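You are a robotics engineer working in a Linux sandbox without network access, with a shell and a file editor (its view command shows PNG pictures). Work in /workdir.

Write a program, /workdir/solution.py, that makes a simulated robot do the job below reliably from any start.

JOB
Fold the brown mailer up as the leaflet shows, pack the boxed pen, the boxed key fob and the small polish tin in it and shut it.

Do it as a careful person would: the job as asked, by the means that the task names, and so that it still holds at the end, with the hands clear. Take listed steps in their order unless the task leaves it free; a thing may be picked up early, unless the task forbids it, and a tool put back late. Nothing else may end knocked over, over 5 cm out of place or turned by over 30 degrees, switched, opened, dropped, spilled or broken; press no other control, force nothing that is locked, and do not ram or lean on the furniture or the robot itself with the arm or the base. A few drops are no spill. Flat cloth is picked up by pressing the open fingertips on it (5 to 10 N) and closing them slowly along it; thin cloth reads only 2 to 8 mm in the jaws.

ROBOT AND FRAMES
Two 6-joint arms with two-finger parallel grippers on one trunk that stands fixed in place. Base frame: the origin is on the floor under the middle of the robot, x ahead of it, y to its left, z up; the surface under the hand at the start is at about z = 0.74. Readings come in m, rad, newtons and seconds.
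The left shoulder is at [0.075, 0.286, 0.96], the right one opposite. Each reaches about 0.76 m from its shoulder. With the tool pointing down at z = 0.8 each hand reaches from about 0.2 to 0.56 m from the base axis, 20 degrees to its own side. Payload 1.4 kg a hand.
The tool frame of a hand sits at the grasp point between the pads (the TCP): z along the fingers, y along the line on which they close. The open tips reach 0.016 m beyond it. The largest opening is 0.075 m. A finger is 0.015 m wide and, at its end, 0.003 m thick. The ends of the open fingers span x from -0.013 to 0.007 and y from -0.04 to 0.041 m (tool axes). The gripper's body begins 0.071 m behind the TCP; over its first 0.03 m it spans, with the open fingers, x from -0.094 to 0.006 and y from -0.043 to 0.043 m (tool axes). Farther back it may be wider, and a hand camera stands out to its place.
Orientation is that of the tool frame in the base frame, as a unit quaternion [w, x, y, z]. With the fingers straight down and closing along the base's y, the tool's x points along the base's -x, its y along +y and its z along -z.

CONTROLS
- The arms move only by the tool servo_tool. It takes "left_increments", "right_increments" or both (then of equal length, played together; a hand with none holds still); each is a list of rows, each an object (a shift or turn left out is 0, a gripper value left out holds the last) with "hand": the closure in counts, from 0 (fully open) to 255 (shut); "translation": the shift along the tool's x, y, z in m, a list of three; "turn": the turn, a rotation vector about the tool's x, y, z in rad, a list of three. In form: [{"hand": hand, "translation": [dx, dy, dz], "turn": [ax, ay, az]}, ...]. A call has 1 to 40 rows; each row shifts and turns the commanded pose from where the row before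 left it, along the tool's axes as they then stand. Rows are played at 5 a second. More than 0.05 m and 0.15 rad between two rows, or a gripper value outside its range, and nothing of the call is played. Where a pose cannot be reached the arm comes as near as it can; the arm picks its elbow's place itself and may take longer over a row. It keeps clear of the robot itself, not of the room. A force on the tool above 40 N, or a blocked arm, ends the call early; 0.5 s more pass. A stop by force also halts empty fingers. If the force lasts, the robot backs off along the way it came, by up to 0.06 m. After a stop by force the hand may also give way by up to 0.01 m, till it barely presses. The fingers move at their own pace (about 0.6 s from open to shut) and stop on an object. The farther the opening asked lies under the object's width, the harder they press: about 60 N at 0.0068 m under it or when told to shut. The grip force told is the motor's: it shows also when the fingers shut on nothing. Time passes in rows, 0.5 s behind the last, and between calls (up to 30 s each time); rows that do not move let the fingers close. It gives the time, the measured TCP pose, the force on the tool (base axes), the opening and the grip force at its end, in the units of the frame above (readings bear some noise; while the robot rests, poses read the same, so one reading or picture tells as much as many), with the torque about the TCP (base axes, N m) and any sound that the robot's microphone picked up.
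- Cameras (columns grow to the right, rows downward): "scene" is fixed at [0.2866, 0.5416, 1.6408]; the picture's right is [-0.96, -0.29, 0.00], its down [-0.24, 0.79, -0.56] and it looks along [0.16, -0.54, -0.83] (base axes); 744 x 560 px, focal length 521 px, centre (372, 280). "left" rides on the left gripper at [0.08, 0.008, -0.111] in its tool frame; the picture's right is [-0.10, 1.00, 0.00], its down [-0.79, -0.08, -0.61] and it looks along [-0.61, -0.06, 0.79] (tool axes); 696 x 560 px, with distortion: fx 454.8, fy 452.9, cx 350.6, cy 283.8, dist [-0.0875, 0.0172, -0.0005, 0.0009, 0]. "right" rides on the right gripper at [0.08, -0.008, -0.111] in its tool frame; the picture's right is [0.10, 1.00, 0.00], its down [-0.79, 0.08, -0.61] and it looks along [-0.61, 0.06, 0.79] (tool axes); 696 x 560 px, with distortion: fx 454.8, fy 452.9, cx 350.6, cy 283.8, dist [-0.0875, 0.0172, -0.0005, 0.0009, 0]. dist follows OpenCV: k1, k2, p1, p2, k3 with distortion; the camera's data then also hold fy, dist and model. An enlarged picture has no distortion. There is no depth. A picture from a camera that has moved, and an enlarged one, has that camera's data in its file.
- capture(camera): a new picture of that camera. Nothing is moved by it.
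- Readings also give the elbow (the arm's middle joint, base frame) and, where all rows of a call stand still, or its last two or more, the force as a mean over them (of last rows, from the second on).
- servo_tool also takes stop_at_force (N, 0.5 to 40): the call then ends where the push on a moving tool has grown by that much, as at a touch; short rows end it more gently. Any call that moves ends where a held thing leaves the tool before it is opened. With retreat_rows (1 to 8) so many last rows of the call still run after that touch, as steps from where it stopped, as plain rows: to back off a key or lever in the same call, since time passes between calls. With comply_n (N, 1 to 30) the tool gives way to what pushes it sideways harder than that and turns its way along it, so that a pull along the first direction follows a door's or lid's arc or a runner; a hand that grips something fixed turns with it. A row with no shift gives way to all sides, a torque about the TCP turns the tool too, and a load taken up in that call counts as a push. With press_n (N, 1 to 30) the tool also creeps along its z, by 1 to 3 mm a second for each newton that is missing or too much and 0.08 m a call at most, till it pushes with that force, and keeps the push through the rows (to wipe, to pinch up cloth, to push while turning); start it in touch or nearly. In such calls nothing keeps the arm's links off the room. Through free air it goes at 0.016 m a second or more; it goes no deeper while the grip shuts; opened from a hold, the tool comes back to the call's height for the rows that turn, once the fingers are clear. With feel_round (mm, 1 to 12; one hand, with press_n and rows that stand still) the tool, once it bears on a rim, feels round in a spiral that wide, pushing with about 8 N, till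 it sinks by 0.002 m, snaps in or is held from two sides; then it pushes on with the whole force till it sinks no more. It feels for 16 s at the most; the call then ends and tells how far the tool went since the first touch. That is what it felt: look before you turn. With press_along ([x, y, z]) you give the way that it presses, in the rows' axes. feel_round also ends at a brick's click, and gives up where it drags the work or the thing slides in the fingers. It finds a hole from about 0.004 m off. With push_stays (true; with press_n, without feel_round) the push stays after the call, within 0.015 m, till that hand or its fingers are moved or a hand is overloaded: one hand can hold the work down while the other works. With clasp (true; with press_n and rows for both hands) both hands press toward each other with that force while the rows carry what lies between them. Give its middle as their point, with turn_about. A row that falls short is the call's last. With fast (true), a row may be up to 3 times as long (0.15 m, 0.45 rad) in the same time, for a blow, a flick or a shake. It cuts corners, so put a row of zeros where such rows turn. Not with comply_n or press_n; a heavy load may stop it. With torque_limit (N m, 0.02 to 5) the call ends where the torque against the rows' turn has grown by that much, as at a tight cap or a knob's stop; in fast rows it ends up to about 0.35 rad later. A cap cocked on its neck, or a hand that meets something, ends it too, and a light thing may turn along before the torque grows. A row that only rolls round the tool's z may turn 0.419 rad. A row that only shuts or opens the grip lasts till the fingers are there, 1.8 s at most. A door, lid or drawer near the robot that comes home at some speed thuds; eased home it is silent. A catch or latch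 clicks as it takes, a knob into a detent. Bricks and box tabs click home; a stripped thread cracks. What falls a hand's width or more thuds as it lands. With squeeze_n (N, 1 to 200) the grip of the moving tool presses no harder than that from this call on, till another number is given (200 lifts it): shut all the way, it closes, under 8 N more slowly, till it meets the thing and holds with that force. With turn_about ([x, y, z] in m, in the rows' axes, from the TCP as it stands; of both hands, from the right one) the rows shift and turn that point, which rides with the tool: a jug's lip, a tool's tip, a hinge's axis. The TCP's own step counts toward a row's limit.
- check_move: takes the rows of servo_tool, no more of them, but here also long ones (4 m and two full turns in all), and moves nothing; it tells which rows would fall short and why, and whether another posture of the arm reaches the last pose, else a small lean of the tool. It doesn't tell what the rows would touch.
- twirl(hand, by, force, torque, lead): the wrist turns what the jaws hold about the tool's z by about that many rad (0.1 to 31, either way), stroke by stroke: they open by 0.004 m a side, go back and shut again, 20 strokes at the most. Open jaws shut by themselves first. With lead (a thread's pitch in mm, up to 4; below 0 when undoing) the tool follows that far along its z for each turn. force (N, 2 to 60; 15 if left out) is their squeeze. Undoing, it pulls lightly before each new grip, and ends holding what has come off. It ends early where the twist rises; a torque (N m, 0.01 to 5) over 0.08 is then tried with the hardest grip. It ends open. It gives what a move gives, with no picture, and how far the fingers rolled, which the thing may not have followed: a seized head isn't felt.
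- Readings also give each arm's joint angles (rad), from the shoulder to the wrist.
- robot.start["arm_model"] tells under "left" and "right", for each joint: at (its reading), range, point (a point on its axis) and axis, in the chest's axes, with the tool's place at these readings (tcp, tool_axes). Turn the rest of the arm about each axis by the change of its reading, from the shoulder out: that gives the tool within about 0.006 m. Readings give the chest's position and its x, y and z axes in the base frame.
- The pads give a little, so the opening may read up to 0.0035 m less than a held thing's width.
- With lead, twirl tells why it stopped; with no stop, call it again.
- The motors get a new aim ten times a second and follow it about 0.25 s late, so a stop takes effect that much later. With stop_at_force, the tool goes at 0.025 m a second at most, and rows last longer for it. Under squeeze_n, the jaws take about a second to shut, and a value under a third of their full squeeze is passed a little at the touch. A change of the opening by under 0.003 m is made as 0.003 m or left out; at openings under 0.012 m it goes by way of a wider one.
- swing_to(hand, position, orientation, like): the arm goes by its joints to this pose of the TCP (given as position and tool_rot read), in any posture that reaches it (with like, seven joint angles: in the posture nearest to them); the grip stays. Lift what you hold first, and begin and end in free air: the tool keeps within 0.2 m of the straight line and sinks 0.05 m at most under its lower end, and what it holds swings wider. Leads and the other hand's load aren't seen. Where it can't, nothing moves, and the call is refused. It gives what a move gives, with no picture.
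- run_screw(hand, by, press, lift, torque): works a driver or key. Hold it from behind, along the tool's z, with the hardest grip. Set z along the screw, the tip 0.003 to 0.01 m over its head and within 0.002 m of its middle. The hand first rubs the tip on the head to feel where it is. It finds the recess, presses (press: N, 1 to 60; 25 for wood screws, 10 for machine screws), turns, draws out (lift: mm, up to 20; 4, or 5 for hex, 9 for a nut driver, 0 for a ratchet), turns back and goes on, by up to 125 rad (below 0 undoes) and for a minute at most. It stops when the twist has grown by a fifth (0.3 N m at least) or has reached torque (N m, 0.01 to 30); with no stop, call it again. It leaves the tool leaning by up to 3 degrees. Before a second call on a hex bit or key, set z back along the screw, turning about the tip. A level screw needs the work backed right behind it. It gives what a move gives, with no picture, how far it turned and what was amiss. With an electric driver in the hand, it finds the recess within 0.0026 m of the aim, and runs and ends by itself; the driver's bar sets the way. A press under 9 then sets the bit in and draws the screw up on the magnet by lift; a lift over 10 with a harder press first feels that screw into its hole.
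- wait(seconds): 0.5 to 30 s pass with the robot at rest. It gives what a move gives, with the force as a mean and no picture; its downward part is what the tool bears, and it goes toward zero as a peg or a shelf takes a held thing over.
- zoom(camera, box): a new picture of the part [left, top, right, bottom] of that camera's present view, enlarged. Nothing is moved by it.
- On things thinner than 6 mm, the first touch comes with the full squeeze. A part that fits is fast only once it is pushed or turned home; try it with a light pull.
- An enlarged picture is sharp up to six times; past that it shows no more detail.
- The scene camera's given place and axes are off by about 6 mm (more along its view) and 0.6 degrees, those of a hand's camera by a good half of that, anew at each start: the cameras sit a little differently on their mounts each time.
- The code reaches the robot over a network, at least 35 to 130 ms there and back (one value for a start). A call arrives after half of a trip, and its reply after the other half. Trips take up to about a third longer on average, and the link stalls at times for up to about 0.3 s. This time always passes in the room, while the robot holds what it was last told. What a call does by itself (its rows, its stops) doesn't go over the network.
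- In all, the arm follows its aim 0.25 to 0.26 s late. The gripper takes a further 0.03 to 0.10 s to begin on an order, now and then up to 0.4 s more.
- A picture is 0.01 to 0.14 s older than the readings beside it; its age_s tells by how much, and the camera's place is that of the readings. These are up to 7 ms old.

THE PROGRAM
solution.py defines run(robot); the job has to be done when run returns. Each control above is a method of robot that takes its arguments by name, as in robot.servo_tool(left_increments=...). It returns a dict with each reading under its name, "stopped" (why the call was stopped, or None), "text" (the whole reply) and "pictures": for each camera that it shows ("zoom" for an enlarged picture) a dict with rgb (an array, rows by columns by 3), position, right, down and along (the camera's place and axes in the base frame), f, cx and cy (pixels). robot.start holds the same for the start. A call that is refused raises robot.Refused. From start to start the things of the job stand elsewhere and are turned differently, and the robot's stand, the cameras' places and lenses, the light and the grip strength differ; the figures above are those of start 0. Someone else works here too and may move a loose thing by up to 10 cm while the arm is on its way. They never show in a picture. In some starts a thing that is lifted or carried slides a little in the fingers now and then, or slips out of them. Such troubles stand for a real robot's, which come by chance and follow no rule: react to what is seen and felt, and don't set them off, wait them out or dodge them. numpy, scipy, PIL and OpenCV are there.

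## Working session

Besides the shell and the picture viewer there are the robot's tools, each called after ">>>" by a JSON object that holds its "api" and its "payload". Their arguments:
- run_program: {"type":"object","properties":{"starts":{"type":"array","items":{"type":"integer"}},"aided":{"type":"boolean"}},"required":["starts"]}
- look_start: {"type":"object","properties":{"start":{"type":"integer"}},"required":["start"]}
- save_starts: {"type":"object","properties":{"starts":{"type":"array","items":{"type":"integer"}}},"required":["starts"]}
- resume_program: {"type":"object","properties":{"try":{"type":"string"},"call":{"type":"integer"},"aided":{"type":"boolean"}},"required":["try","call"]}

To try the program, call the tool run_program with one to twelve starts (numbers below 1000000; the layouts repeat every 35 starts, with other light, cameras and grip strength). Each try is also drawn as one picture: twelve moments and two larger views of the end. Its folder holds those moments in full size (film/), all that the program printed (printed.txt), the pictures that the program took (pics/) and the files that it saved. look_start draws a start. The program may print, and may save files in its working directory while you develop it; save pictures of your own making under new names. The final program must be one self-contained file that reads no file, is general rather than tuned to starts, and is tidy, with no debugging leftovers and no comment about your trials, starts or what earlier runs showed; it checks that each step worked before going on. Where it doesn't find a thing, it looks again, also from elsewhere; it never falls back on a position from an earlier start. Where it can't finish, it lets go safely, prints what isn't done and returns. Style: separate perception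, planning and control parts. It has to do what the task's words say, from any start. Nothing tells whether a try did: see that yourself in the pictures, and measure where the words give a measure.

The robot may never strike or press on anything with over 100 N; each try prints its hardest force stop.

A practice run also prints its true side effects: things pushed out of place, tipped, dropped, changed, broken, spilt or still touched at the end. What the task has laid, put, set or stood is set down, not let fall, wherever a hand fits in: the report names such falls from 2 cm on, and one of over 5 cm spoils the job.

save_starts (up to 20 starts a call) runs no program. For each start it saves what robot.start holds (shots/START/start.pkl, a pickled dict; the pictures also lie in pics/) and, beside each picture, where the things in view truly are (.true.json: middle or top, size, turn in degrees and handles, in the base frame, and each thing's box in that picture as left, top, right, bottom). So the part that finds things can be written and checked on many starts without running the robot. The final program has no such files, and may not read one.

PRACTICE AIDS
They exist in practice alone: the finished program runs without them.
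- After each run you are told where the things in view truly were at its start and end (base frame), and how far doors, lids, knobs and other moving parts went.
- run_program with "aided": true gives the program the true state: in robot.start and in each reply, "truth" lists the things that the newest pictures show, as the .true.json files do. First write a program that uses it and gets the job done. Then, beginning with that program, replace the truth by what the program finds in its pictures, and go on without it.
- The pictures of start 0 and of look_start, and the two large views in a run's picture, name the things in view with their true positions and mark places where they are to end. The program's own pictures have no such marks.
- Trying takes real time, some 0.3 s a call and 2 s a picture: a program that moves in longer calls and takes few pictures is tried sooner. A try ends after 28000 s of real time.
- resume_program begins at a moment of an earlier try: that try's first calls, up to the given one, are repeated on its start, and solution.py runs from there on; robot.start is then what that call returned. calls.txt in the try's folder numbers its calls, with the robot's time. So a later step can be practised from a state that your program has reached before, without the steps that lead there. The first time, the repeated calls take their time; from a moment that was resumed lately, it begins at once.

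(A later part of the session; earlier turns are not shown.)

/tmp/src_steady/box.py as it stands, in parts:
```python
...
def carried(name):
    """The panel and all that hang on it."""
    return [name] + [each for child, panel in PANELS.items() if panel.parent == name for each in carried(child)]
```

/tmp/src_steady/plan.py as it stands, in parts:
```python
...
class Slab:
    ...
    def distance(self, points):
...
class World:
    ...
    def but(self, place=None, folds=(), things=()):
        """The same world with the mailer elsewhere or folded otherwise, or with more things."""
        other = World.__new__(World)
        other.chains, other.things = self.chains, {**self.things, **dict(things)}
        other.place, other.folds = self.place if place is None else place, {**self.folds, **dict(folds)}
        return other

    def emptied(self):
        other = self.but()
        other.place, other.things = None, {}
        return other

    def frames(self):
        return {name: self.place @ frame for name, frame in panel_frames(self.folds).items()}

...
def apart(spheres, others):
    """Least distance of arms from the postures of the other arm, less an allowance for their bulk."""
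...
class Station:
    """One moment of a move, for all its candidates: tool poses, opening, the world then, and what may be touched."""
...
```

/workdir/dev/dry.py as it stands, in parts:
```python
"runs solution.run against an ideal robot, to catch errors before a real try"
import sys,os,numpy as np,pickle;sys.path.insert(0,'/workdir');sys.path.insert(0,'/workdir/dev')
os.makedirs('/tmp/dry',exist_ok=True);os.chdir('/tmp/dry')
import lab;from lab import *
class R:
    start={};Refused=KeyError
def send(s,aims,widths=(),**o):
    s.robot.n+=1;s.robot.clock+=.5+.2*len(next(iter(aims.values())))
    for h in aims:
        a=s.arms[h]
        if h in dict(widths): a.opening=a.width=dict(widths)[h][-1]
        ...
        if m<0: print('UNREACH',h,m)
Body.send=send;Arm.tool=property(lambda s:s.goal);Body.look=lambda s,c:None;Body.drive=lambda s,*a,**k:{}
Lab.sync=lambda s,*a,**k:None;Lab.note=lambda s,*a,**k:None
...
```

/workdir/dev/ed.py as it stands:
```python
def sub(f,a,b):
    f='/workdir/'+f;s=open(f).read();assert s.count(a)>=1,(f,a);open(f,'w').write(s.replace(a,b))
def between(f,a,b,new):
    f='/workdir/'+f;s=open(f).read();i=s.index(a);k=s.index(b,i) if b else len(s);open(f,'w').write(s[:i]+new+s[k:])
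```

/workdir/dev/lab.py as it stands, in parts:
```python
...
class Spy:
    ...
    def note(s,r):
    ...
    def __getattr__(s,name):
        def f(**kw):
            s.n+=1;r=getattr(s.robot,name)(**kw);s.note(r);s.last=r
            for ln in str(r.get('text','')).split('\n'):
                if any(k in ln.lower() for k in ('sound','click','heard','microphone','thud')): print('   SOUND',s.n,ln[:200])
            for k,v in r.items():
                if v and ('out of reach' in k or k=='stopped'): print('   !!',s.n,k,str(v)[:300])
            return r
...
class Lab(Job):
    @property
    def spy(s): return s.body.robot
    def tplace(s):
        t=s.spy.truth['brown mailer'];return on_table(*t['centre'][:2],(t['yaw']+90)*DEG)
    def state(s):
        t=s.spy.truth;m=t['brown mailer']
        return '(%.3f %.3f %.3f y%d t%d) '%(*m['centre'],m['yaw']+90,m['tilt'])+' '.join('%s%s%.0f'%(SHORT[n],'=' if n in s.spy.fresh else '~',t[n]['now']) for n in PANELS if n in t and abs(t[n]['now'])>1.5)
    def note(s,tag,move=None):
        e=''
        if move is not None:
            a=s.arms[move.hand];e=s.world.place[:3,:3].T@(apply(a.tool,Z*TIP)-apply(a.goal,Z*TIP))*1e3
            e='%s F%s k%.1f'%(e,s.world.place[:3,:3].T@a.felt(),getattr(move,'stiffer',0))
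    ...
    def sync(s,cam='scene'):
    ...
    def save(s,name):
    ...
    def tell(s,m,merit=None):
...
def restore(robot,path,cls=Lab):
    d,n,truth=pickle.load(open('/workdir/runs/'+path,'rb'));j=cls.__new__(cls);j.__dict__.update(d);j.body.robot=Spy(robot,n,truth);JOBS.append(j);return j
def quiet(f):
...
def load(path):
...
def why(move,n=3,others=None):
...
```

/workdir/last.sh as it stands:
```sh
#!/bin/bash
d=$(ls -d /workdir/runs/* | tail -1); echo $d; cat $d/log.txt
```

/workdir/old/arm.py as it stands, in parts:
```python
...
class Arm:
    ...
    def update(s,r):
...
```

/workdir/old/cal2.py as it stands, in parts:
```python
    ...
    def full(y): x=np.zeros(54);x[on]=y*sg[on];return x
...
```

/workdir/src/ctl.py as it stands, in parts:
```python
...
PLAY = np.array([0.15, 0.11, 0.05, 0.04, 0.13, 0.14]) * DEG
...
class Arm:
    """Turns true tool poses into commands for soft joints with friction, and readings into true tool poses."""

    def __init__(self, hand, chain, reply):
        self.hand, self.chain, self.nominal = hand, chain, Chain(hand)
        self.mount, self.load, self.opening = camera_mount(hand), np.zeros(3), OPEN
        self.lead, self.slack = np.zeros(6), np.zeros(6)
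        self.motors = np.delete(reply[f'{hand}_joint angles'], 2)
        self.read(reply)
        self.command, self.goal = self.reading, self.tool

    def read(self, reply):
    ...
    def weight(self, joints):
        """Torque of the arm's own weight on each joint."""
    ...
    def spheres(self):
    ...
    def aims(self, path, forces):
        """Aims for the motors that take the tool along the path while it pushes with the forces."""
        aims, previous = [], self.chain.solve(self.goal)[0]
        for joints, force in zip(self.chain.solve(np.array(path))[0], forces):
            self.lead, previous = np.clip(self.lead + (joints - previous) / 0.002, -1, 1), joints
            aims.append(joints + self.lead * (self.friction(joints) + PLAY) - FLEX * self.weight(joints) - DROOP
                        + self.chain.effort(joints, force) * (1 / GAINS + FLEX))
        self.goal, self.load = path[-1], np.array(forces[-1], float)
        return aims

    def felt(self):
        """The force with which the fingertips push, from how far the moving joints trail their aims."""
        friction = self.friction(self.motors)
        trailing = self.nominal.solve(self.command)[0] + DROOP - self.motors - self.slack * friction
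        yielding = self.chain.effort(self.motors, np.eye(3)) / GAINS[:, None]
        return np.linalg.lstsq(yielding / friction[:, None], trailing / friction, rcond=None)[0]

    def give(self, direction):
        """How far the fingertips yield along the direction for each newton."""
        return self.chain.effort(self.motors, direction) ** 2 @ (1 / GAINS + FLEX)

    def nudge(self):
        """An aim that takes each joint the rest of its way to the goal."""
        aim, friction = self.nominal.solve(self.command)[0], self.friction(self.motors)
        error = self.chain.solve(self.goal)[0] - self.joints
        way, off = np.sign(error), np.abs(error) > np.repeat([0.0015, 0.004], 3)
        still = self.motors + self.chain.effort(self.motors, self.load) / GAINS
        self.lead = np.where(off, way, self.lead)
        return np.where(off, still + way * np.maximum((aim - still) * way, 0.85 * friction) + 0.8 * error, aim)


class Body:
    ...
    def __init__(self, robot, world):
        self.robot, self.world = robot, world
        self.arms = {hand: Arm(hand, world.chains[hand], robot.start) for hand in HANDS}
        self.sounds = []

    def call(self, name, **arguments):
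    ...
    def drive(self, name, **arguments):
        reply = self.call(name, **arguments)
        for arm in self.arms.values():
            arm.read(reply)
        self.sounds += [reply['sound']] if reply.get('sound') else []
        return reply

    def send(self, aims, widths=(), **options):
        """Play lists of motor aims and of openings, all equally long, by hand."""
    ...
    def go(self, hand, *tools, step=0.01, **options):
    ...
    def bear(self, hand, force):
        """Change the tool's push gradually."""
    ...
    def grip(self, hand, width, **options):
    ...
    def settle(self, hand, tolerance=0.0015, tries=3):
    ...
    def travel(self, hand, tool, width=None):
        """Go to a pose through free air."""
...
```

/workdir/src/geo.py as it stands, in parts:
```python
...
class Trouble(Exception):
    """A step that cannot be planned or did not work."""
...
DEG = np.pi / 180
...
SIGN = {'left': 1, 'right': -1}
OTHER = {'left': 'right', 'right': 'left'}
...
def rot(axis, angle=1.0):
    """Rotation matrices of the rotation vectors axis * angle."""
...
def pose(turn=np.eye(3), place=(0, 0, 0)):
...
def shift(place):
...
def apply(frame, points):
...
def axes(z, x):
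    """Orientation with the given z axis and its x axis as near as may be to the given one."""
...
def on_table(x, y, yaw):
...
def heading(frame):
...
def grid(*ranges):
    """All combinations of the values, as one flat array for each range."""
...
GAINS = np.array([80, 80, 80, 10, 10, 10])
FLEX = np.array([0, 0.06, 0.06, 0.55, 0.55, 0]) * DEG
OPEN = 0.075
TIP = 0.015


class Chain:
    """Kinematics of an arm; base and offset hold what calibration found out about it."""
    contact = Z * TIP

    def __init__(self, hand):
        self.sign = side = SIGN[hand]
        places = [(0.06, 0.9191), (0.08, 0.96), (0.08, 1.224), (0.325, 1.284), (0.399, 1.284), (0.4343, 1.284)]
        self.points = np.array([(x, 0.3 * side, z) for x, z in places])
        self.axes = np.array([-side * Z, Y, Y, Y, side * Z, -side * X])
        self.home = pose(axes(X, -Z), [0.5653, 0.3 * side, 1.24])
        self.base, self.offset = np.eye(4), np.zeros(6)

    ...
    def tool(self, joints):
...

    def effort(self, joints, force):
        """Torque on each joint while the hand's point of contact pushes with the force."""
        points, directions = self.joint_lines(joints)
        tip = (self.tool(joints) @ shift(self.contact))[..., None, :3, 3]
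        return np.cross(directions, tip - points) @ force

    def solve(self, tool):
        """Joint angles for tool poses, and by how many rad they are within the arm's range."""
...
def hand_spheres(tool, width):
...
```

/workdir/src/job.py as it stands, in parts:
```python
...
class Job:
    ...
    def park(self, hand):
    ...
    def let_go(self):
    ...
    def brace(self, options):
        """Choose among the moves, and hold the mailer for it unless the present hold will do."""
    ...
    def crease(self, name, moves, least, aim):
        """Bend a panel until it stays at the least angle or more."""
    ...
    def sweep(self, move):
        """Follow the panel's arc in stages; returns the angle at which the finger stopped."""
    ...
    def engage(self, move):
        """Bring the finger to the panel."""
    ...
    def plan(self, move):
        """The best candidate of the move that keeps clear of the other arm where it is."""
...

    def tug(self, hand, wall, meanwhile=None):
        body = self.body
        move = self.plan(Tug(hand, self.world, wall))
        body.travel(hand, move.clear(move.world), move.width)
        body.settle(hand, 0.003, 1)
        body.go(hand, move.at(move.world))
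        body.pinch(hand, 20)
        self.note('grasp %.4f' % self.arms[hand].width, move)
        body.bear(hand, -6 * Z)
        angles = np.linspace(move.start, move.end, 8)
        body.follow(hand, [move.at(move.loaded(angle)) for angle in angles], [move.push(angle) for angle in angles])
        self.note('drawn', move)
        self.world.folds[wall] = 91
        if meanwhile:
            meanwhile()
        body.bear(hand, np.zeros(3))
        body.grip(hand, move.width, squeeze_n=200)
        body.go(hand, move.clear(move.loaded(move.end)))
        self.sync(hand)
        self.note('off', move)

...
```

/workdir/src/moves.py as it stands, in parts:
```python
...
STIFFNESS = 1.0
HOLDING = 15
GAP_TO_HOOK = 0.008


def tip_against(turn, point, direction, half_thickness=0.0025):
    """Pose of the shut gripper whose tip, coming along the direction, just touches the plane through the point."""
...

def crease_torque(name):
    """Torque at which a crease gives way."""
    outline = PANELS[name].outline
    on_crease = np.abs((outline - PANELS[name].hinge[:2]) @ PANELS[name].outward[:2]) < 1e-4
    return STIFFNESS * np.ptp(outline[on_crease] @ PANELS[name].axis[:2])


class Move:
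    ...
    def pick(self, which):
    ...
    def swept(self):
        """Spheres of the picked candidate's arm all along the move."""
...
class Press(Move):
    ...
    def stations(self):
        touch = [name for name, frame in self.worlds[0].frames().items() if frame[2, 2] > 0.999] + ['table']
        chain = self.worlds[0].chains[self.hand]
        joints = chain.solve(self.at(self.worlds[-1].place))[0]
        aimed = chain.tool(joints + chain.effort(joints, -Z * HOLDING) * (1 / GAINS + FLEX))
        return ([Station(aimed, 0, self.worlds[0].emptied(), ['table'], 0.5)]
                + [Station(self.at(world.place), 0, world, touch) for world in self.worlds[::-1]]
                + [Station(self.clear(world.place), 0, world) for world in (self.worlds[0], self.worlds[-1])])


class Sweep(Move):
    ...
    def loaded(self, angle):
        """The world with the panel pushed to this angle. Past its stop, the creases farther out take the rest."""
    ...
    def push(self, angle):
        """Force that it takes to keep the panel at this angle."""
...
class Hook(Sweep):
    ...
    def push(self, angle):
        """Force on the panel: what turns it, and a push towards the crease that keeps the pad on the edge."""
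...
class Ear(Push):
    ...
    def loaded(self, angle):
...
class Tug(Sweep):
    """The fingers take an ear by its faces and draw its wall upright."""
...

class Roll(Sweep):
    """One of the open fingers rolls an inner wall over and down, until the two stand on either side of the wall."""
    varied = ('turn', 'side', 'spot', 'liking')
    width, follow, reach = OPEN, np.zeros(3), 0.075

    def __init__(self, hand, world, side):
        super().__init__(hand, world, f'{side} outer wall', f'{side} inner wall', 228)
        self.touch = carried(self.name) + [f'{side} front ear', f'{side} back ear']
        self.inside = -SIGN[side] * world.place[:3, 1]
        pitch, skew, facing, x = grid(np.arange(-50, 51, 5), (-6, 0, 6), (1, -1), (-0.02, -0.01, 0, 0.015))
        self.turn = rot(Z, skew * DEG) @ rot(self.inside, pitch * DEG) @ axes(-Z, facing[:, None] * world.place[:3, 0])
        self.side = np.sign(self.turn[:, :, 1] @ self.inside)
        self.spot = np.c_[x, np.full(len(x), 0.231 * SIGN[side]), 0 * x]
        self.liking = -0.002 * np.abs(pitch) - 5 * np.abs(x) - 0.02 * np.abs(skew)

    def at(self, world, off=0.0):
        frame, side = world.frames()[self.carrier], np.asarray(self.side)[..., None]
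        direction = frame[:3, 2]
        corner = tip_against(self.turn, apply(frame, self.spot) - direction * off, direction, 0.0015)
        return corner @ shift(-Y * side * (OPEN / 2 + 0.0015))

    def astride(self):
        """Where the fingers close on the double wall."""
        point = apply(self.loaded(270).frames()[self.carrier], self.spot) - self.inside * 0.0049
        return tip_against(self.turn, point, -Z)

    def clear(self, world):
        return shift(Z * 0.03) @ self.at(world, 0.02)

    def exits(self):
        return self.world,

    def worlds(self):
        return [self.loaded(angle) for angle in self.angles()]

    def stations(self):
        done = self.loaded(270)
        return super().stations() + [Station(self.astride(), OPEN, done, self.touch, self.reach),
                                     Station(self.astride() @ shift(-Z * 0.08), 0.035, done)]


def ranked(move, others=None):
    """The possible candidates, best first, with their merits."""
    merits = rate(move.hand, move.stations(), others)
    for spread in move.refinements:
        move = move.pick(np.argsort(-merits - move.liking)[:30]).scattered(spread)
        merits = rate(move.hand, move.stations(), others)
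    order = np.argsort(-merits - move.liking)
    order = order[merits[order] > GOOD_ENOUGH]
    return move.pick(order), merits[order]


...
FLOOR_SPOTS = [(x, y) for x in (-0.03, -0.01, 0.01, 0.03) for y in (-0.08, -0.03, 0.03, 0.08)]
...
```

```bash
cd /workdir; python3 - <<'E'
import sys;sys.path.insert(0,'dev')
from ed import *
sub('src/geo.py','''    contact = Z * TIP
''','')
sub('src/geo.py','def effort(self, joints, force):','def effort(self, joints, force, contact=Z * TIP):')
sub('src/geo.py','shift(self.contact)','shift(contact)')
sub('src/geo.py','TIP = 0.015\n','TIP = 0.015\nHEEL = np.array([0.006, 0, -0.067])\n')
sub('src/ctl.py','''    """Turns true tool poses into commands for soft joints with friction, and readings into true tool poses."""
''','''    """Turns true tool poses into commands for soft joints with friction, and readings into true tool poses."""
    contact = Z * TIP
''')
sub('src/ctl.py','''    @property
    def joints(self):
        return self.motors + FLEX * (self.weight(self.motors) - self.chain.effort(self.motors, self.load)) - PLAY * self.slack
''','''    def effort(self, force, joints=None):
        return self.chain.effort(self.motors if joints is None else joints, force, self.contact)

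    @property
    def joints(self):
        return self.motors + FLEX * (self.weight(self.motors) - self.effort(self.load)) - PLAY * self.slack
''')
sub('src/ctl.py','self.chain.effort(joints, force) * (1 / GAINS + FLEX))','self.effort(force, joints) * (1 / GAINS + FLEX))')
sub('src/ctl.py','self.chain.effort(self.motors, np.eye(3))','self.effort(np.eye(3))')
sub('src/ctl.py','self.chain.effort(self.motors, direction)','self.effort(direction)')
sub('src/ctl.py','self.chain.effort(self.motors, self.load) / GAINS','self.effort(self.load) / GAINS')
sub('src/ctl.py',"        self.sounds += [reply['sound']] if reply.get('sound') else []\n","        self.clicks += str(reply.get('heard', '')).count('click')\n")
sub('src/ctl.py',"        self.sounds = []\n","        self.clicks = 0\n")
between('src/moves.py','class Roll(Sweep)','def ranked','''class Roll(Sweep):
    """One of the open fingers rolls an inner wall over and down, until the two stand on either side of the wall.

    The hand leans so far that its heel can then press on the wall's top."""
    varied = ('turn', 'spot', 'liking')
    width, follow, reach = OPEN, np.zeros(3), 0.075

    def __init__(self, hand, world):
        super().__init__(hand, world, f'{hand} outer wall', f'{hand} inner wall', 228)
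        self.touch = carried(self.name) + [f'{hand} front ear', f'{hand} back ear']
        self.inside = -SIGN[hand] * world.place[:3, 1]
        pitch, skew, x = grid((42, 45, 48), (-6, 0, 6), (0.015, 0.025))
        self.turn = world.place[:3, :3] @ rot(Z, skew * DEG) @ rot(Y, -pitch * DEG) @ axes(-Z, -X)
        self.spot = np.c_[x, np.full(len(x), 0.228 * SIGN[hand]), 0 * x]
        self.liking = -0.01 * np.abs(pitch - 45) - 0.03 * np.abs(skew) + 5 * x

    def at(self, world, off=0.0):
        frame = world.frames()[self.carrier]
        direction = frame[:3, 2]
        corner = tip_against(self.turn, apply(frame, self.spot) - direction * off, direction, 0.0015)
        return corner @ shift(Y * SIGN[self.hand] * (OPEN / 2 + 0.0015))

    def astride(self, height=0.006):
        """Where the fingers close on the double wall, with the heel so far above it."""
        heel = self.spot * X + [-0.06, 0.1 * SIGN[self.hand], HEIGHT + CARD + height]
        return pose(self.turn, apply(self.world.place, heel)) @ shift(-HEEL)

    def clear(self, world):
        return shift(Z * 0.03) @ self.at(world, 0.02)

    def exits(self):
        return self.world,

    def worlds(self):
        return [self.loaded(angle) for angle in self.angles()]

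    def stations(self):
        done = self.loaded(270)
        aimed = aimed_for(self.world.chains[self.hand], self.astride(0), -Z * LOCKING[-1], HEEL)
        return super().stations() + [Station(self.astride(), OPEN, done, self.touch, 0.11),
                                     Station(aimed, 0, done.emptied(), ['table'], 0.5),
                                     Station(shift(Z * 0.075) @ self.astride(), 0.05, done)]


''')
sub('src/moves.py','''        chain = self.worlds[0].chains[self.hand]
        joints = chain.solve(self.at(self.worlds[-1].place))[0]
        aimed = chain.tool(joints + chain.effort(joints, -Z * HOLDING) * (1 / GAINS + FLEX))
''','''        aimed = aimed_for(self.worlds[0].chains[self.hand], self.at(self.worlds[-1].place), -Z * HOLDING)
''')
sub('src/moves.py','''def crease_torque(name):''','''def aimed_for(chain, tools, force, contact=Z * TIP):
    """Where the soft arm has to be sent so that it pushes with the force."""
    joints = chain.solve(tools)[0]
    return chain.tool(joints + chain.effort(joints, force, contact) * (1 / GAINS + FLEX))


def crease_torque(name):''')
sub('src/moves.py','HOLDING = 15\n','HOLDING = 15\nLOCKING = 24, 30, 35\n')
between('src/job.py','    def tug(self, hand',None,'''    def tug(self, hand, wall, meanwhile):
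        """Hold a wall upright by its ear while the other hand does something."""
        body = self.body
        move = self.plan(Tug(hand, self.world, wall))
        body.travel(hand, move.clear(move.world), move.width)
        body.settle(hand, 0.003, 1)
        body.go(hand, move.at(move.world))
        body.pinch(hand, 20)
        self.note('grasp %.4f' % self.arms[hand].width, move)
        body.bear(hand, -6 * Z)
        angles = np.linspace(move.start, move.end, 8)
        body.follow(hand, [move.at(move.loaded(angle)) for angle in angles], [move.push(angle) for angle in angles])
        self.note('drawn', move)
        meanwhile()
        body.bear(hand, np.zeros(3))
        body.grip(hand, move.width, squeeze_n=200)
        body.go(hand, move.clear(move.loaded(move.end)))
        self.sync(hand)
        self.note('off', move)

    def roll(self, move):
        """Roll an inner wall over the ears and pinch the double wall."""
        body, side, arm = self.body, move.hand, self.arms[move.hand]

        def pinch():
            body.go(side, move.astride(), step=0.005)
            body.pinch(side, 30)
            self.note('pinch %.4f' % arm.width, move)

        self.engage(move)
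        if self.sweep(move) != move.end:
            raise Trouble(f'the {side} inner wall is stuck')
        pinch()
        self.world.folds = move.loaded(270).folds
        for _ in range(4):
            if arm.width < 0.0105:
                return
            self.let_go()
            self.sync()
            self.tug(OTHER[side], min(('front wall', 'back wall'), key=self.world.folds.get), pinch)
        raise Trouble(f'the {side} inner wall does not go down')

    def lock(self, move):
        """Press the pinched double wall down until its tabs click into the floor."""
        body, side, arm = self.body, move.hand, self.arms[move.hand]
        clicks, arm.contact = body.clicks, HEEL
        for force in LOCKING:
            body.pinch(side, 5)
            body.go(side, move.astride(-0.002), step=0.003)
            body.bear(side, -Z * force)
            self.note('press %d %.4f' % (force, arm.width), move)
            body.grip(side, 0.014)
            self.note('loose', move)
            body.bear(side, np.zeros(3))
            if body.clicks > clicks:
                break
            body.go(side, move.astride(0.003), step=0.003)
            body.pinch(side, 30)
            self.note('again %.4f' % arm.width, move)
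        arm.contact = Z * TIP
        if body.clicks == clicks:
            raise Trouble(f'the tabs of the {side} wall do not click')
''')
sub('dev/lab.py',"j.body.robot=Spy(robot,n,truth);","j.body.robot=Spy(robot,n,truth);j.body.__dict__.setdefault('clicks',0);")
sub('dev/lab.py',"print('   SOUND',s.n,ln[:200])","print('   SOUND',s.n,ln[:200],'|',r.get('heard'))")
sub('dev/dry.py',"Body.send=send;","def send2(s,*a,**k):\n    send(s,*a,**k);s.clicks+=1\nBody.send=send2;")
E
cat > solution.py <<'E'
import sys; sys.path.insert(0,'/workdir/dev')
from lab import *
@quiet
def run(robot):
    j=restore(robot,'052_start17/ck_side.pkl');w=j.world;b=j.body
    j.crease('left outer wall',wall_moves,38,58);j.save('sides')
    m=j.brace([(Roll('right',w.but()),FLOOR_SPOTS)]);j.tell(m);j.m=m;j.roll(m);j.save('pinched')
    j.lock(m);j.let_go();b.pinch('right',20);b.bear('right',-8*Z);j.sync();j.save('one')
    m2=j.plan(Roll('left',w.but()));j.m2=m2;j.roll(m2);j.save('pinched2');j.lock(m2)
    b.bear('right',0*Z)
    for mm in (m,m2):
        b.grip(mm.hand,.05,squeeze_n=200);b.go(mm.hand,shift(Z*.075)@mm.astride());j.park(mm.hand)
    j.sync();j.note('end');j.save('tray')
E
python3 dev/dry.py 1500
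```

```text
EXC Trouble('no move')
Press right  0 z [ 1.8  5.8 -7.9] x [-9.6 -0.8 -2.8] spot [-30.  30.   3.] f0.00 1.31
Hook left left outer wall 30 z [-0.  -2.4 -9.7] x [-10.   0.   0.] spot [-30. 249.   0.] f0.90 
Hook left left outer wall 109 z [ 4.6 -4.7 -7.5] x [-8.8 -1.7 -4.3] spot [-30. 249.   0.] f0.15 
CK sides 384
Press left  0 z [ 4.2 -0.5 -9.1] x [-8.4 -3.9 -3.7] spot [10. 30.  3.] f0.00 0.84
Roll right right outer wall 228 z [ 7.1  0.  -7.1] x [-7.1 -0.  -7.1] spot [  25. -228.    0.] f0.00 
CK pinched 404
CK one 413
NO MOVE
CK fail 413
  File "/workdir/solution.py", line 9, in run
    m2=j.plan(Roll('left',w.but()));j.m2=m2;j.roll(m2);j.save('pinched2');j.lock(m2)
  File "/workdir/src/job.py", line 223, in plan
    self.tell(move)
    ~~~~~~~~~^^^^^^
  File "/workdir/dev/lab.py", line 68, in tell
    if m is None: print('NO MOVE');raise Trouble('no move')
                                   ^^^^^^^^^^^^^^^^^^^^^^^^
geo.Trouble: no move

real 3
```

```bash
cd /workdir; cat > /tmp/t.py <<'E'
import sys;sys.path.insert(0,'/workdir/dev')
from lab import *
d,n,t=pickle.load(open('/tmp/dry/ck_fail.pkl','rb'));j=Lab.__new__(Lab);j.__dict__.update(d)
w=j.world;print(w.place[:2,3]*1e3,heading(w.place)/DEG,{k:round(v) for k,v in w.folds.items() if abs(v)>1})
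m=Roll('left',w.but());why(m,3);print(apart(m.pick(0).swept(),j.arms['right'].spheres())*1e3)
E
python3 /tmp/t.py
```

```text
[428. 151.] 7.0 {'front wall': 77, 'back wall': 69, 'lid': 9, 'left front ear': 89, 'left back ear': 81, 'left lid wing': 1, 'left outer wall': 47, 'left wall top': 1, 'left inner wall': 1, 'right front ear': 87, 'right back ear': 80, 'right outer wall': 90, 'right wall top': 90, 'right inner wall': 90}
cands 18 reachable 18 ok 0
  merit -0.60 margin 0.45 z [ 6.7  0.7 -7.4] x [-7.4 -0.8 -6.7] -0.0097 st12 stand depth -0.114
  merit -0.71 margin 0.44 z [ 6.7 -0.  -7.4] x [-7.4 -0.  -6.7] -0.0124 st12 stand depth -0.114
  merit -0.75 margin 0.43 z [ 6.7 -0.7 -7.4] x [-7.4  0.8 -6.7] -0.0137 st12 stand depth -0.114
[202.3 158.6 111.7  93.8  82.   74.   72.1  71.3  73.1  81.  215.7  74.1 110.   78.8]
```

```bash
cd /workdir; cat > /tmp/t.py <<'E'
import sys;sys.path.insert(0,'/workdir/dev')
from lab import *
for p in ('073_start17/ck_pressed.pkl','071_start17/ck_pressed.pkl','070_start17/ck_fail.pkl'):
    j=load(p);a=j.arms['left']
    for name,T in (('cmd',a.command),):
        sp=hand_spheres(T,.01);d=STAND.distance(sp)-RADII[:len(sp)];print(p,name,d.min()*1e3,sp[d.argmin()]*1e3)
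j=load('070_start17/ck_astride.pkl');a=j.arms['left'];P=j.world.place
for f in (16,20,24):
    T=a.nominal.tool(a.aims([shift(-Z*.008)@j.arms['left'].goal if f==16 else a.goal],[-Z*f])[0]);sp=hand_spheres(T,.01);d=STAND.distance(sp)-RADII[:len(sp)];print(f,d.min()*1e3,sp[d.argmin()]*1e3)
j=load('073_start17/ck_pressed.pkl');a=j.arms['left']
T=aimed_for(a.chain,a.goal,-32*Z,np.array([.006,0,-.071]));sp=hand_spheres(T,.01);d=STAND.distance(sp)-RADII[:len(sp)];print(d.min()*1e3,sp[d.argmin()]*1e3, hand_spheres(a.goal,.01)[-1]*1e3)
E
python3 /tmp/t.py
```

```text
073_start17/ck_pressed.pkl cmd -15.67103439365678 [182.3 252.2 781.8]
071_start17/ck_pressed.pkl cmd 1.2136559218974206 [199.2 249.2 784.8]
070_start17/ck_fail.pkl cmd 89.57024625575025 [287.6 235.6 791.3]
16 10.741923417796166 [208.7 247.8 780.4]
20 -8.448412329415602 [189.6 250.7 782.3]
24 -27.058096153325696 [170.9 253.4 785.9]
-3.920080442836045 [194.1 253.9 785.5] [300.7 234.7 797.5]
```

```bash
cd /workdir; python3 - <<'E'
import sys;sys.path.insert(0,'dev')
from ed import *
sub('src/moves.py',"self.astride(0), -Z * LOCKING[-1], HEEL)","self.astride(0), self.thrust * LOCKING[-1], HEEL)")
sub('src/moves.py',"        self.inside = -SIGN[hand] * world.place[:3, 1]\n        pitch, skew, x = grid((42, 45, 48)","        self.thrust = 0.2 * world.place[:3, 0] - Z\n        pitch, skew, x = grid((42, 45, 48)")
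sub('src/job.py',"body.bear(side, -Z * force)","body.bear(side, move.thrust * force)")
E
python3 dev/dry.py 500
```

```text
EXC Trouble('no move')
 -7.1] spot [  25. -228.    0.] f0.00 
CK pinched 404
CK one 413
NO MOVE
CK fail 413
  File "/workdir/solution.py", line 9, in run
    m2=j.plan(Roll('left',w.but()));j.m2=m2;j.roll(m2);j.save('pinched2');j.lock(m2)
  File "/workdir/src/job.py", line 223, in plan
    self.tell(move)
    ~~~~~~~~~^^^^^^
  File "/workdir/dev/lab.py", line 68, in tell
    if m is None: print('NO MOVE');raise Trouble('no move')
                                   ^^^^^^^^^^^^^^^^^^^^^^^^
geo.Trouble: no move

real 3
```

>>> {"api": "resume_program", "payload": {"try": "runs/052_start17", "call": 356, "aided": true}}

```text
start 17: the program ran to its end; ended at 851 s after 142 calls; force stops 0; side effects: mb box right side is still touched; mb box right inner is still touched; mb box right roll is still touched; picture: runs/074_start17/film.png
truly, at the start (base frame, m): brown mailer middle [0.341, 0.09, 0.741], turned -69.0 degrees; boxed pen middle [0.413, -0.265, 0.766], turned -139.0 degrees; brown mailer inside top [0.345, 0.092, 0.743], turned -69.0 degrees; boxed key fob middle [0.37, -0.329, 0.766], turned -139.0 degrees; small polish tin middle [0.29, -0.226, 0.766], turned -139.0 degrees; brown mailer front wall middle [0.251, 0.055, 0.741], turned to 0.0 degrees (shut 90.0, open 0.0); order board middle [0.365, -0.267, 0.749], turned -139.0 degrees; brown mailer right front ear middle [0.299, -0.064, 0.741], turned to -0.0 degrees (shut 90.0, open 0.0); brown mailer right outer wall middle [0.392, -0.039, 0.741], turned to 0.0 degrees (shut 90.0, open 0.0); brown mailer left front ear middle [0.206, 0.174,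 0.741], turned to -0.0 degrees (shut 90.0, open 0.0); brown mailer right inner wall middle [0.42, -0.111, 0.741], turned to 0.0 degrees (shut 90.0, open 0.0); brown mailer right wall top middle [0.406, -0.076, 0.741], turned to 0.0 degrees (shut 90.0, open 0.0); brown mailer back wall middle [0.432, 0.125, 0.741], turned to -0.0 degrees (shut 90.0, open 0.0); brown mailer left outer wall middle [0.291, 0.219, 0.741], turned to 0.0 degrees (shut 90.0, open 0.0); brown mailer right back ear middle [0.477, 0.006, 0.741], turned to 0.0 degrees (shut 90.0, open 0.0); brown mailer left wall top middle [0.276, 0.256, 0.741], turned to 0.0 degrees (shut 90.0, open 0.0)
truly, at the end (base frame, m): brown mailer middle [0.421, 0.159, 0.742], turned -84.0 degrees; boxed pen middle [0.413, -0.265, 0.766], turned -139.0 degrees; brown mailer inside top [0.425, 0.159, 0.743], turned -84.0 degrees; brown mailer right back ear middle [0.466, 0.063, 0.777], turned to 89.5 degrees (shut 90.0, open 0.0); brown mailer right inner wall middle [0.43, 0.062, 0.777], turned to 89.6 degrees (shut 90.0, open 0.0); brown mailer right outer wall middle [0.431, 0.056, 0.777], turned to 89.6 degrees (shut 90.0, open 0.0); brown mailer right wall top middle [0.431, 0.059, 0.812], turned to 90.8 degrees (shut 90.0, open 0.0); brown mailer right front ear middle [0.395, 0.056, 0.777], turned to 89.5 degrees (shut 90.0, open 0.0); brown mailer left front ear middle [0.375, 0.256, 0.777], turned to 86.3 degrees (shut 90.0, open 0.0); brown mailer left wall top middle [0.405, 0.319, 0.79], turned to 0.8 degrees (shut 90.0, open 0.0); brown mailer left lid wing middle [0.469, 0.283, 0.873], turned to 1.3 degrees (shut 90.0, open 0.0); brown mailer left outer wall middle [0.408, 0.289, 0.765], turned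 to 39.7 degrees (shut 90.0, open 0.0); brown mailer left inner wall middle [0.402, 0.347, 0.815], turned to 0.9 degrees (shut 90.0, open 0.0); brown mailer left back ear middle [0.446, 0.266, 0.778], turned to 81.7 degrees (shut 90.0, open 0.0); brown mailer right lid wing middle [0.493, 0.047, 0.872], turned to -0.1 degrees (shut 90.0, open 0.0); brown mailer back wall middle [0.484, 0.165, 0.777], turned to 86.5 degrees (shut 90.0, open 0.0)
truly, parts that move: brown mailer front wall turns from 90 (shut) to 0 (open) degrees: 0 at the start, 0 to 82.3 on the way, 82.3 at the end; brown mailer right front ear turns from 90 (shut) to 0 (open) degrees: -0 at the start, -0 to 102.9 on the way, 89.5 at the end; brown mailer right outer wall turns from 90 (shut) to 0 (open) degrees: 0 at the start, 0 to 93.1 on the way, 89.6 at the end; brown mailer left front ear turns from 90 (shut) to 0 (open) degrees: -0 at the start, -0 to 101.6 on the way, 86.3 at the end; brown mailer right inner wall turns from 90 (shut) to 0 (open) degrees: 0 at the start, 0 to 123.5 on the way, 89.6 at the end; brown mailer right wall top turns from 90 (shut) to 0 (open) degrees: 0 at the start, 0 to 91 on the way, 90.8 at the end; brown mailer back wall turns from 90 (shut) to 0 (open) degrees: -0 at the start, -0 to 86.5 on the way, 86.5 at the end; brown mailer left outer wall turns from 90 (shut) to 0 (open) degrees: 0 at the start, 0 to 92.8 on the way, 39.7 at the end
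EXC Trouble('no move')
```

```bash
cd /workdir; ./last.sh | grep -A200 "CK sides" | cut -c1-200
```

```text
CK sides 407
Press left  0 z [ 4.2 -0.4 -9.1] x [-8.4 -4.  -3.7] spot [10. 30.  3.] f0.00 0.83
Roll right right outer wall 228 z [ 7.1 -0.  -7.1] x [-7.1  0.  -7.1] spot [  25. -228.    0.] f0.00 
  in 421 727s [ 2.2 -1.   4.7] F[ 0.9  0.5 -1.7] k1.0 (0.430 0.152 0.741 y6 t0) FW=77 BW=69 L~9 LFE=89 LBE=81 LOW=45 RFE~87 RBE=80 ROW=46 RWT=26 RIW=5
  stage 422 729s [1.5 5.8 5.3] F[ 1.4  0.2 -2. ] k1.0 (0.430 0.152 0.741 y6 t0) FW=77 BW=69 L~9 LFE=89 LBE=81 LOW=45 RFE~87 RBE=80 ROW=68 RWT=23 RIW=4
  stage 423 730s [1.2 1.4 3.8] F[ 0.2  0.4 -0.9] k0.5 (0.430 0.152 0.741 y6 t0) FW=77 BW=69 L~9 LFE=89 LBE=81 LOW=45 RFE=88 RBE=87 ROW=84 RWT=24 RIW=4
  stage 424 732s [0.9 0.7 3.6] F[-0.2  0.7 -0.9] k0.5 (0.430 0.152 0.741 y6 t0) FW=77 BW=69 L~9 LFE=89 LBE=81 LOW=45 RFE=93 RBE=95 ROW=91 RWT=32 RIW=7
  stage 425 734s [1.1 1.2 6.2] F[ 0.3  0.6 -2.2] k0.6 (0.430 0.152 0.741 y6 t0) FW=77 BW=69 L~9 LFE=89 LBE=81 LOW=45 RFE=100 RBE=101 ROW=92 RWT=45 RIW=13
  stage 426 735s [3.1 1.6 7.2] F[ 1.1  0.4 -4.7] k0.9 (0.430 0.152 0.741 y6 t0) FW=77 BW=69 L~9 LFE=89 LBE=81 LOW=45 RFE=103 RBE=105 ROW=93 RWT=52 RIW=30
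  stage 427 737s [3.8 4.5 8.3] F[ 0.9 -0.6 -5.4] k1.2 (0.430 0.152 0.741 y6 t0) FW=77 BW=69 L~8 LFE=89 LBE=81 LOW=45 RFE=102 RBE=100 ROW=93 RWT=36 RIW=74
  stage 428 738s [ 6.6 13.8 17.3] F[ 2.6 -2.5 -6.9] k1.4 (0.430 0.152 0.741 y6 t0) FW=77 BW=69 L~9 LFE=89 LBE=81 LOW=45 RFE=99 RBE=97 ROW=92 RWT=27 RIW=92
  settled 430 740s [ 6.8 11.5 13.2] F[ 3.  -3.9 -9.6] k2.0 (0.430 0.152 0.741 y6 t0) FW=77 BW=69 L~8 LFE=89 LBE=81 LOW=45 RFE=98 RBE=96 ROW=92 RWT=23 RIW=98
  pinch 0.0478 432 745s [11.8 17.8 22.2] F[ 1.3 -0.3 -4.4] k2.0 (0.430 0.152 0.741 y6 t0) FW=77 BW=69 L~9 LFE=89 LBE=81 LOW=45 RFE=89 RBE=89 ROW=90 RWT=18 RIW=108
Tug left back wall 92 z [ 8.2  0.  -5.7] x [-5.7 -0.  -8.2] spot [107.  134.    1.5] f0.00 
  grasp 0.0023 439 758s [-2.6  2.   0.9] F[ 2.4 -0.2 -2.8] k1.0 (0.431 0.158 0.742 y6 t0) FW~77 BW=72 L~8 LFE=89 LBE=90 LOW=44 RFE=89 RBE=89 ROW=90 RWT=20 RIW=109
  drawn 441 762s [ 9.2  2.2 10.5] F[ -5.6  -0.3 -10.5] k1.0 (0.427 0.158 0.741 y8 t0) FW~78 BW=72 L~9 LFE=89 LBE=89 LOW=44 RFE=89 RBE=89 ROW=90 RWT=22 RIW=110
  pinch 0.0372 443 766s [13.7 20.5 22.6] F[ 2.1 -0.  -4. ] k2.0 (0.427 0.158 0.741 y8 t0) FW~78 BW=73 L~8 LFE=89 LBE=89 LOW=44 RFE=89 RBE=89 ROW=90 RWT=24 RIW=110
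  off 448 772s [0.7 4.5 2.7] F[-0.3 -0.1  0.3] k1.0 (0.428 0.159 0.742 y8 t0) FW~77 BW~76 L~7 LFE=89 LBE=81 LOW=44 RFE=90 RBE=89 ROW=90 RWT=27 RIW=112
Tug left back wall 92 z [ 8.2  0.  -5.7] x [-5.7  0.  -8.2] spot [107.  134.    1.5] f0.00 
  grasp 0.0023 453 782s [-2.7  2.5 -0.2] F[0.  1.2 0.2] k1.0 (0.428 0.163 0.742 y8 t0) FW~79 BW~78 L~7 LFE=89 LBE=90 LOW=44 RFE=89 RBE=89 ROW=90 RWT=35 RIW=114
  drawn 455 786s [6.4 1.1 7.1] F[-6.8  0.9 -8.3] k1.0 (0.427 0.163 0.741 y9 t0) FW~79 BW~80 L~5 LFE=89 LBE=90 LOW=44 RFE=90 RBE=90 ROW=90 RWT=39 RIW=114
  pinch 0.0195 457 788s [14.2 16.9 21.2] F[ 3.7  1.1 -6.4] k2.0 (0.427 0.163 0.741 y9 t0) FW~79 BW~81 L~7 LFE=89 LBE=90 LOW=44 RFE=90 RBE=90 ROW=90 RWT=42 RIW=116
  off 462 793s [-0.4  2.9  4.1] F[ 1.1 -0.6 -1.3] k1.0 (0.429 0.165 0.742 y7 t0) FW~82 BW~82 L~7 LFE=89 LBE=81 LOW=44 RFE=90 RBE=90 ROW=90 RWT=49 RIW=123
Tug left front wall 92 z [ 2.6  0.  -9.7] x [-9.7  0.  -2.6] spot [-107.   134.     1.5] f0.00 
  grasp 0.0026 467 803s [-1.2  2.  -2.4] F[-1.1 -0.7  1.5] k1.0 (0.431 0.169 0.745 y5 t2) FW=82 BW~81 L~10 LFE=87 LBE=81 LOW=44 RFE=90 RBE=90 ROW=90 RWT=58 RIW=121
  drawn 469 806s [-5.3  2.8 -3.9] F[ 1.4  0.  -9.9] k1.0 (0.434 0.166 0.741 y4 t0) FW=82 BW~83 L~7 LFE=87 LBE=81 LOW=44 RFE=90 RBE=90 ROW=90 RWT=58 RIW=121
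  pinch 0.0088 471 809s [13.5 11.8 20. ] F[ 5.1  2.3 -8.2] k2.0 (0.434 0.166 0.741 y4 t0) FW=82 BW~83 L~7 LFE=87 LBE=81 LOW=44 RFE=90 RBE=90 ROW=90 RWT=58 RIW=121
  off 476 813s [-1.2  2.5  1.5] F[ 0.1 -0.2 -1.9] k1.0 (0.433 0.166 0.743 y4 t1) FW~83 BW=82 L~8 LFE=86 LBE=81 LOW=44 RFE=90 RBE=90 ROW=90 RWT=60 RIW=120
CK pinched 476
  press 24 0.0090 479 818s [13.7 10.3 13.3] F[  3.7   0.8 -27.3] k2.0 (0.433 0.164 0.744 y5 t1) FW~83 BW=82 L~9 LFE=86 LBE=81 LOW=43 RFE=90 RBE=90 ROW=90 RWT=63 RIW=117
  loose 480 820s [14.  11.3 13.2] F[  2.5  -1.2 -23.4] k2.0 (0.433 0.164 0.745 y5 t2) FW~83 BW=83 L~9 LFE=86 LBE=81 LOW=42 RFE=90 RBE=90 ROW=90 RWT=65 RIW=110
  again 0.0085 483 824s [2.7 3.9 2.3] F[-0.4 -0.6 -0.3] k2.0 (0.424 0.158 0.742 y5 t0) FW~83 BW=82 L~9 LFE=86 LBE=80 LOW=41 RFE=90 RBE=90 ROW=90 RWT=62 RIW=118
  press 30 0.0085 486 828s [2.9 5.  6.2] F[  7.3   1.2 -30.3] k2.0 (0.424 0.157 0.742 y5 t0) FW~82 BW=82 L~10 LFE=86 LBE=80 LOW=41 RFE=90 RBE=90 ROW=90 RWT=62 RIW=118
  loose 487 834s [4.2 6.3 5.2] F[  5.8  -0.2 -30.4] k2.0 (0.424 0.157 0.742 y6 t1) FW~83 BW=83 L~9 LFE=86 LBE=80 LOW=41 RFE=90 RBE=90 ROW=90 RWT=72 RIW=103
  again 0.0085 490 839s [1.  4.5 1.8] F[ 0.4 -0.8 -0.8] k2.0 (0.421 0.158 0.742 y5 t0) FW~84 BW=83 L~8 LFE=86 LBE=80 LOW=40 RFE=90 RBE=90 ROW=90 RWT=68 RIW=112
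  press 35 0.0085 493 844s [2.3 5.3 6.3] F[ 10.4   2.3 -40.3] k2.0 (0.421 0.158 0.742 y5 t0) FW~84 BW=83 L~8 LFE=86 LBE=80 LOW=40 RFE=90 RBE=90 ROW=90 RWT=68 RIW=112
   SOUND 494 heard: click, click | click, click
  loose 494 845s [2.7 6.3 5.4] F[  7.9   0.3 -38.2] k2.0 (0.421 0.158 0.745 y5 t2) FW~84 BW=84 L~9 LFE=86 LBE=80 LOW=40 RFE=90 RBE=90 ROW=90 RWT=80 RIW=99
CK one 498
NO MOVE
CK fail 498
  File "solution.py", line 9, in run
    m2=j.plan(Roll('left',w.but()));j.m2=m2;j.roll(m2);j.save('pinched2');j.lock(m2)
  File "/workdir/src/job.py", line 223, in plan
    self.tell(move)
    ~~~~~~~~~^^^^^^
  File "/workdir/dev/lab.py", line 68, in tell
    if m is None: print('NO MOVE');raise Trouble('no move')
                                   ^^^^^^^^^^^^^^^^^^^^^^^^
geo.Trouble: no move

real 405
```

```bash
cd /workdir; cat > solution.py <<'E'
import sys; sys.path.insert(0,'/workdir/dev')
from lab import *
@quiet
def run(robot):
    j=restore(robot,'074_start17/ck_one.pkl');w=j.world;b=j.body;m=j.m;a=j.arms['right']
    G=on_table(.45,.14,3*DEG);b.bear('right',-2*Z);a.goal=a.tool
    b.go('right',G@inv(w.place)@a.goal,force=-2*Z);b.bear('right',-8*Z);w.place=G;j.sync();j.note('moved');m.world=w.but();j.save('moved')
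    m2=j.plan(Roll('left',w.but()));j.m2=m2;j.roll(m2);j.save('pinched2');j.lock(m2)
    b.bear('right',0*Z)
    for h in HANDS:
        b.grip(h,.05,squeeze_n=200);b.go(h,shift(Z*.075)@j.arms[h].goal);j.sync();j.park(h)
    j.sync();j.note('end');j.save('tray')
E
python3 dev/dry.py 500
```

```text
EXC Trouble('no move')
CK moved 501
NO MOVE
CK fail 501
  File "/workdir/solution.py", line 8, in run
    m2=j.plan(Roll('left',w.but()));j.m2=m2;j.roll(m2);j.save('pinched2');j.lock(m2)
  File "/workdir/src/job.py", line 223, in plan
    self.tell(move)
    ~~~~~~~~~^^^^^^
  File "/workdir/dev/lab.py", line 68, in tell
    if m is None: print('NO MOVE');raise Trouble('no move')
                                   ^^^^^^^^^^^^^^^^^^^^^^^^
geo.Trouble: no move

real 0
```

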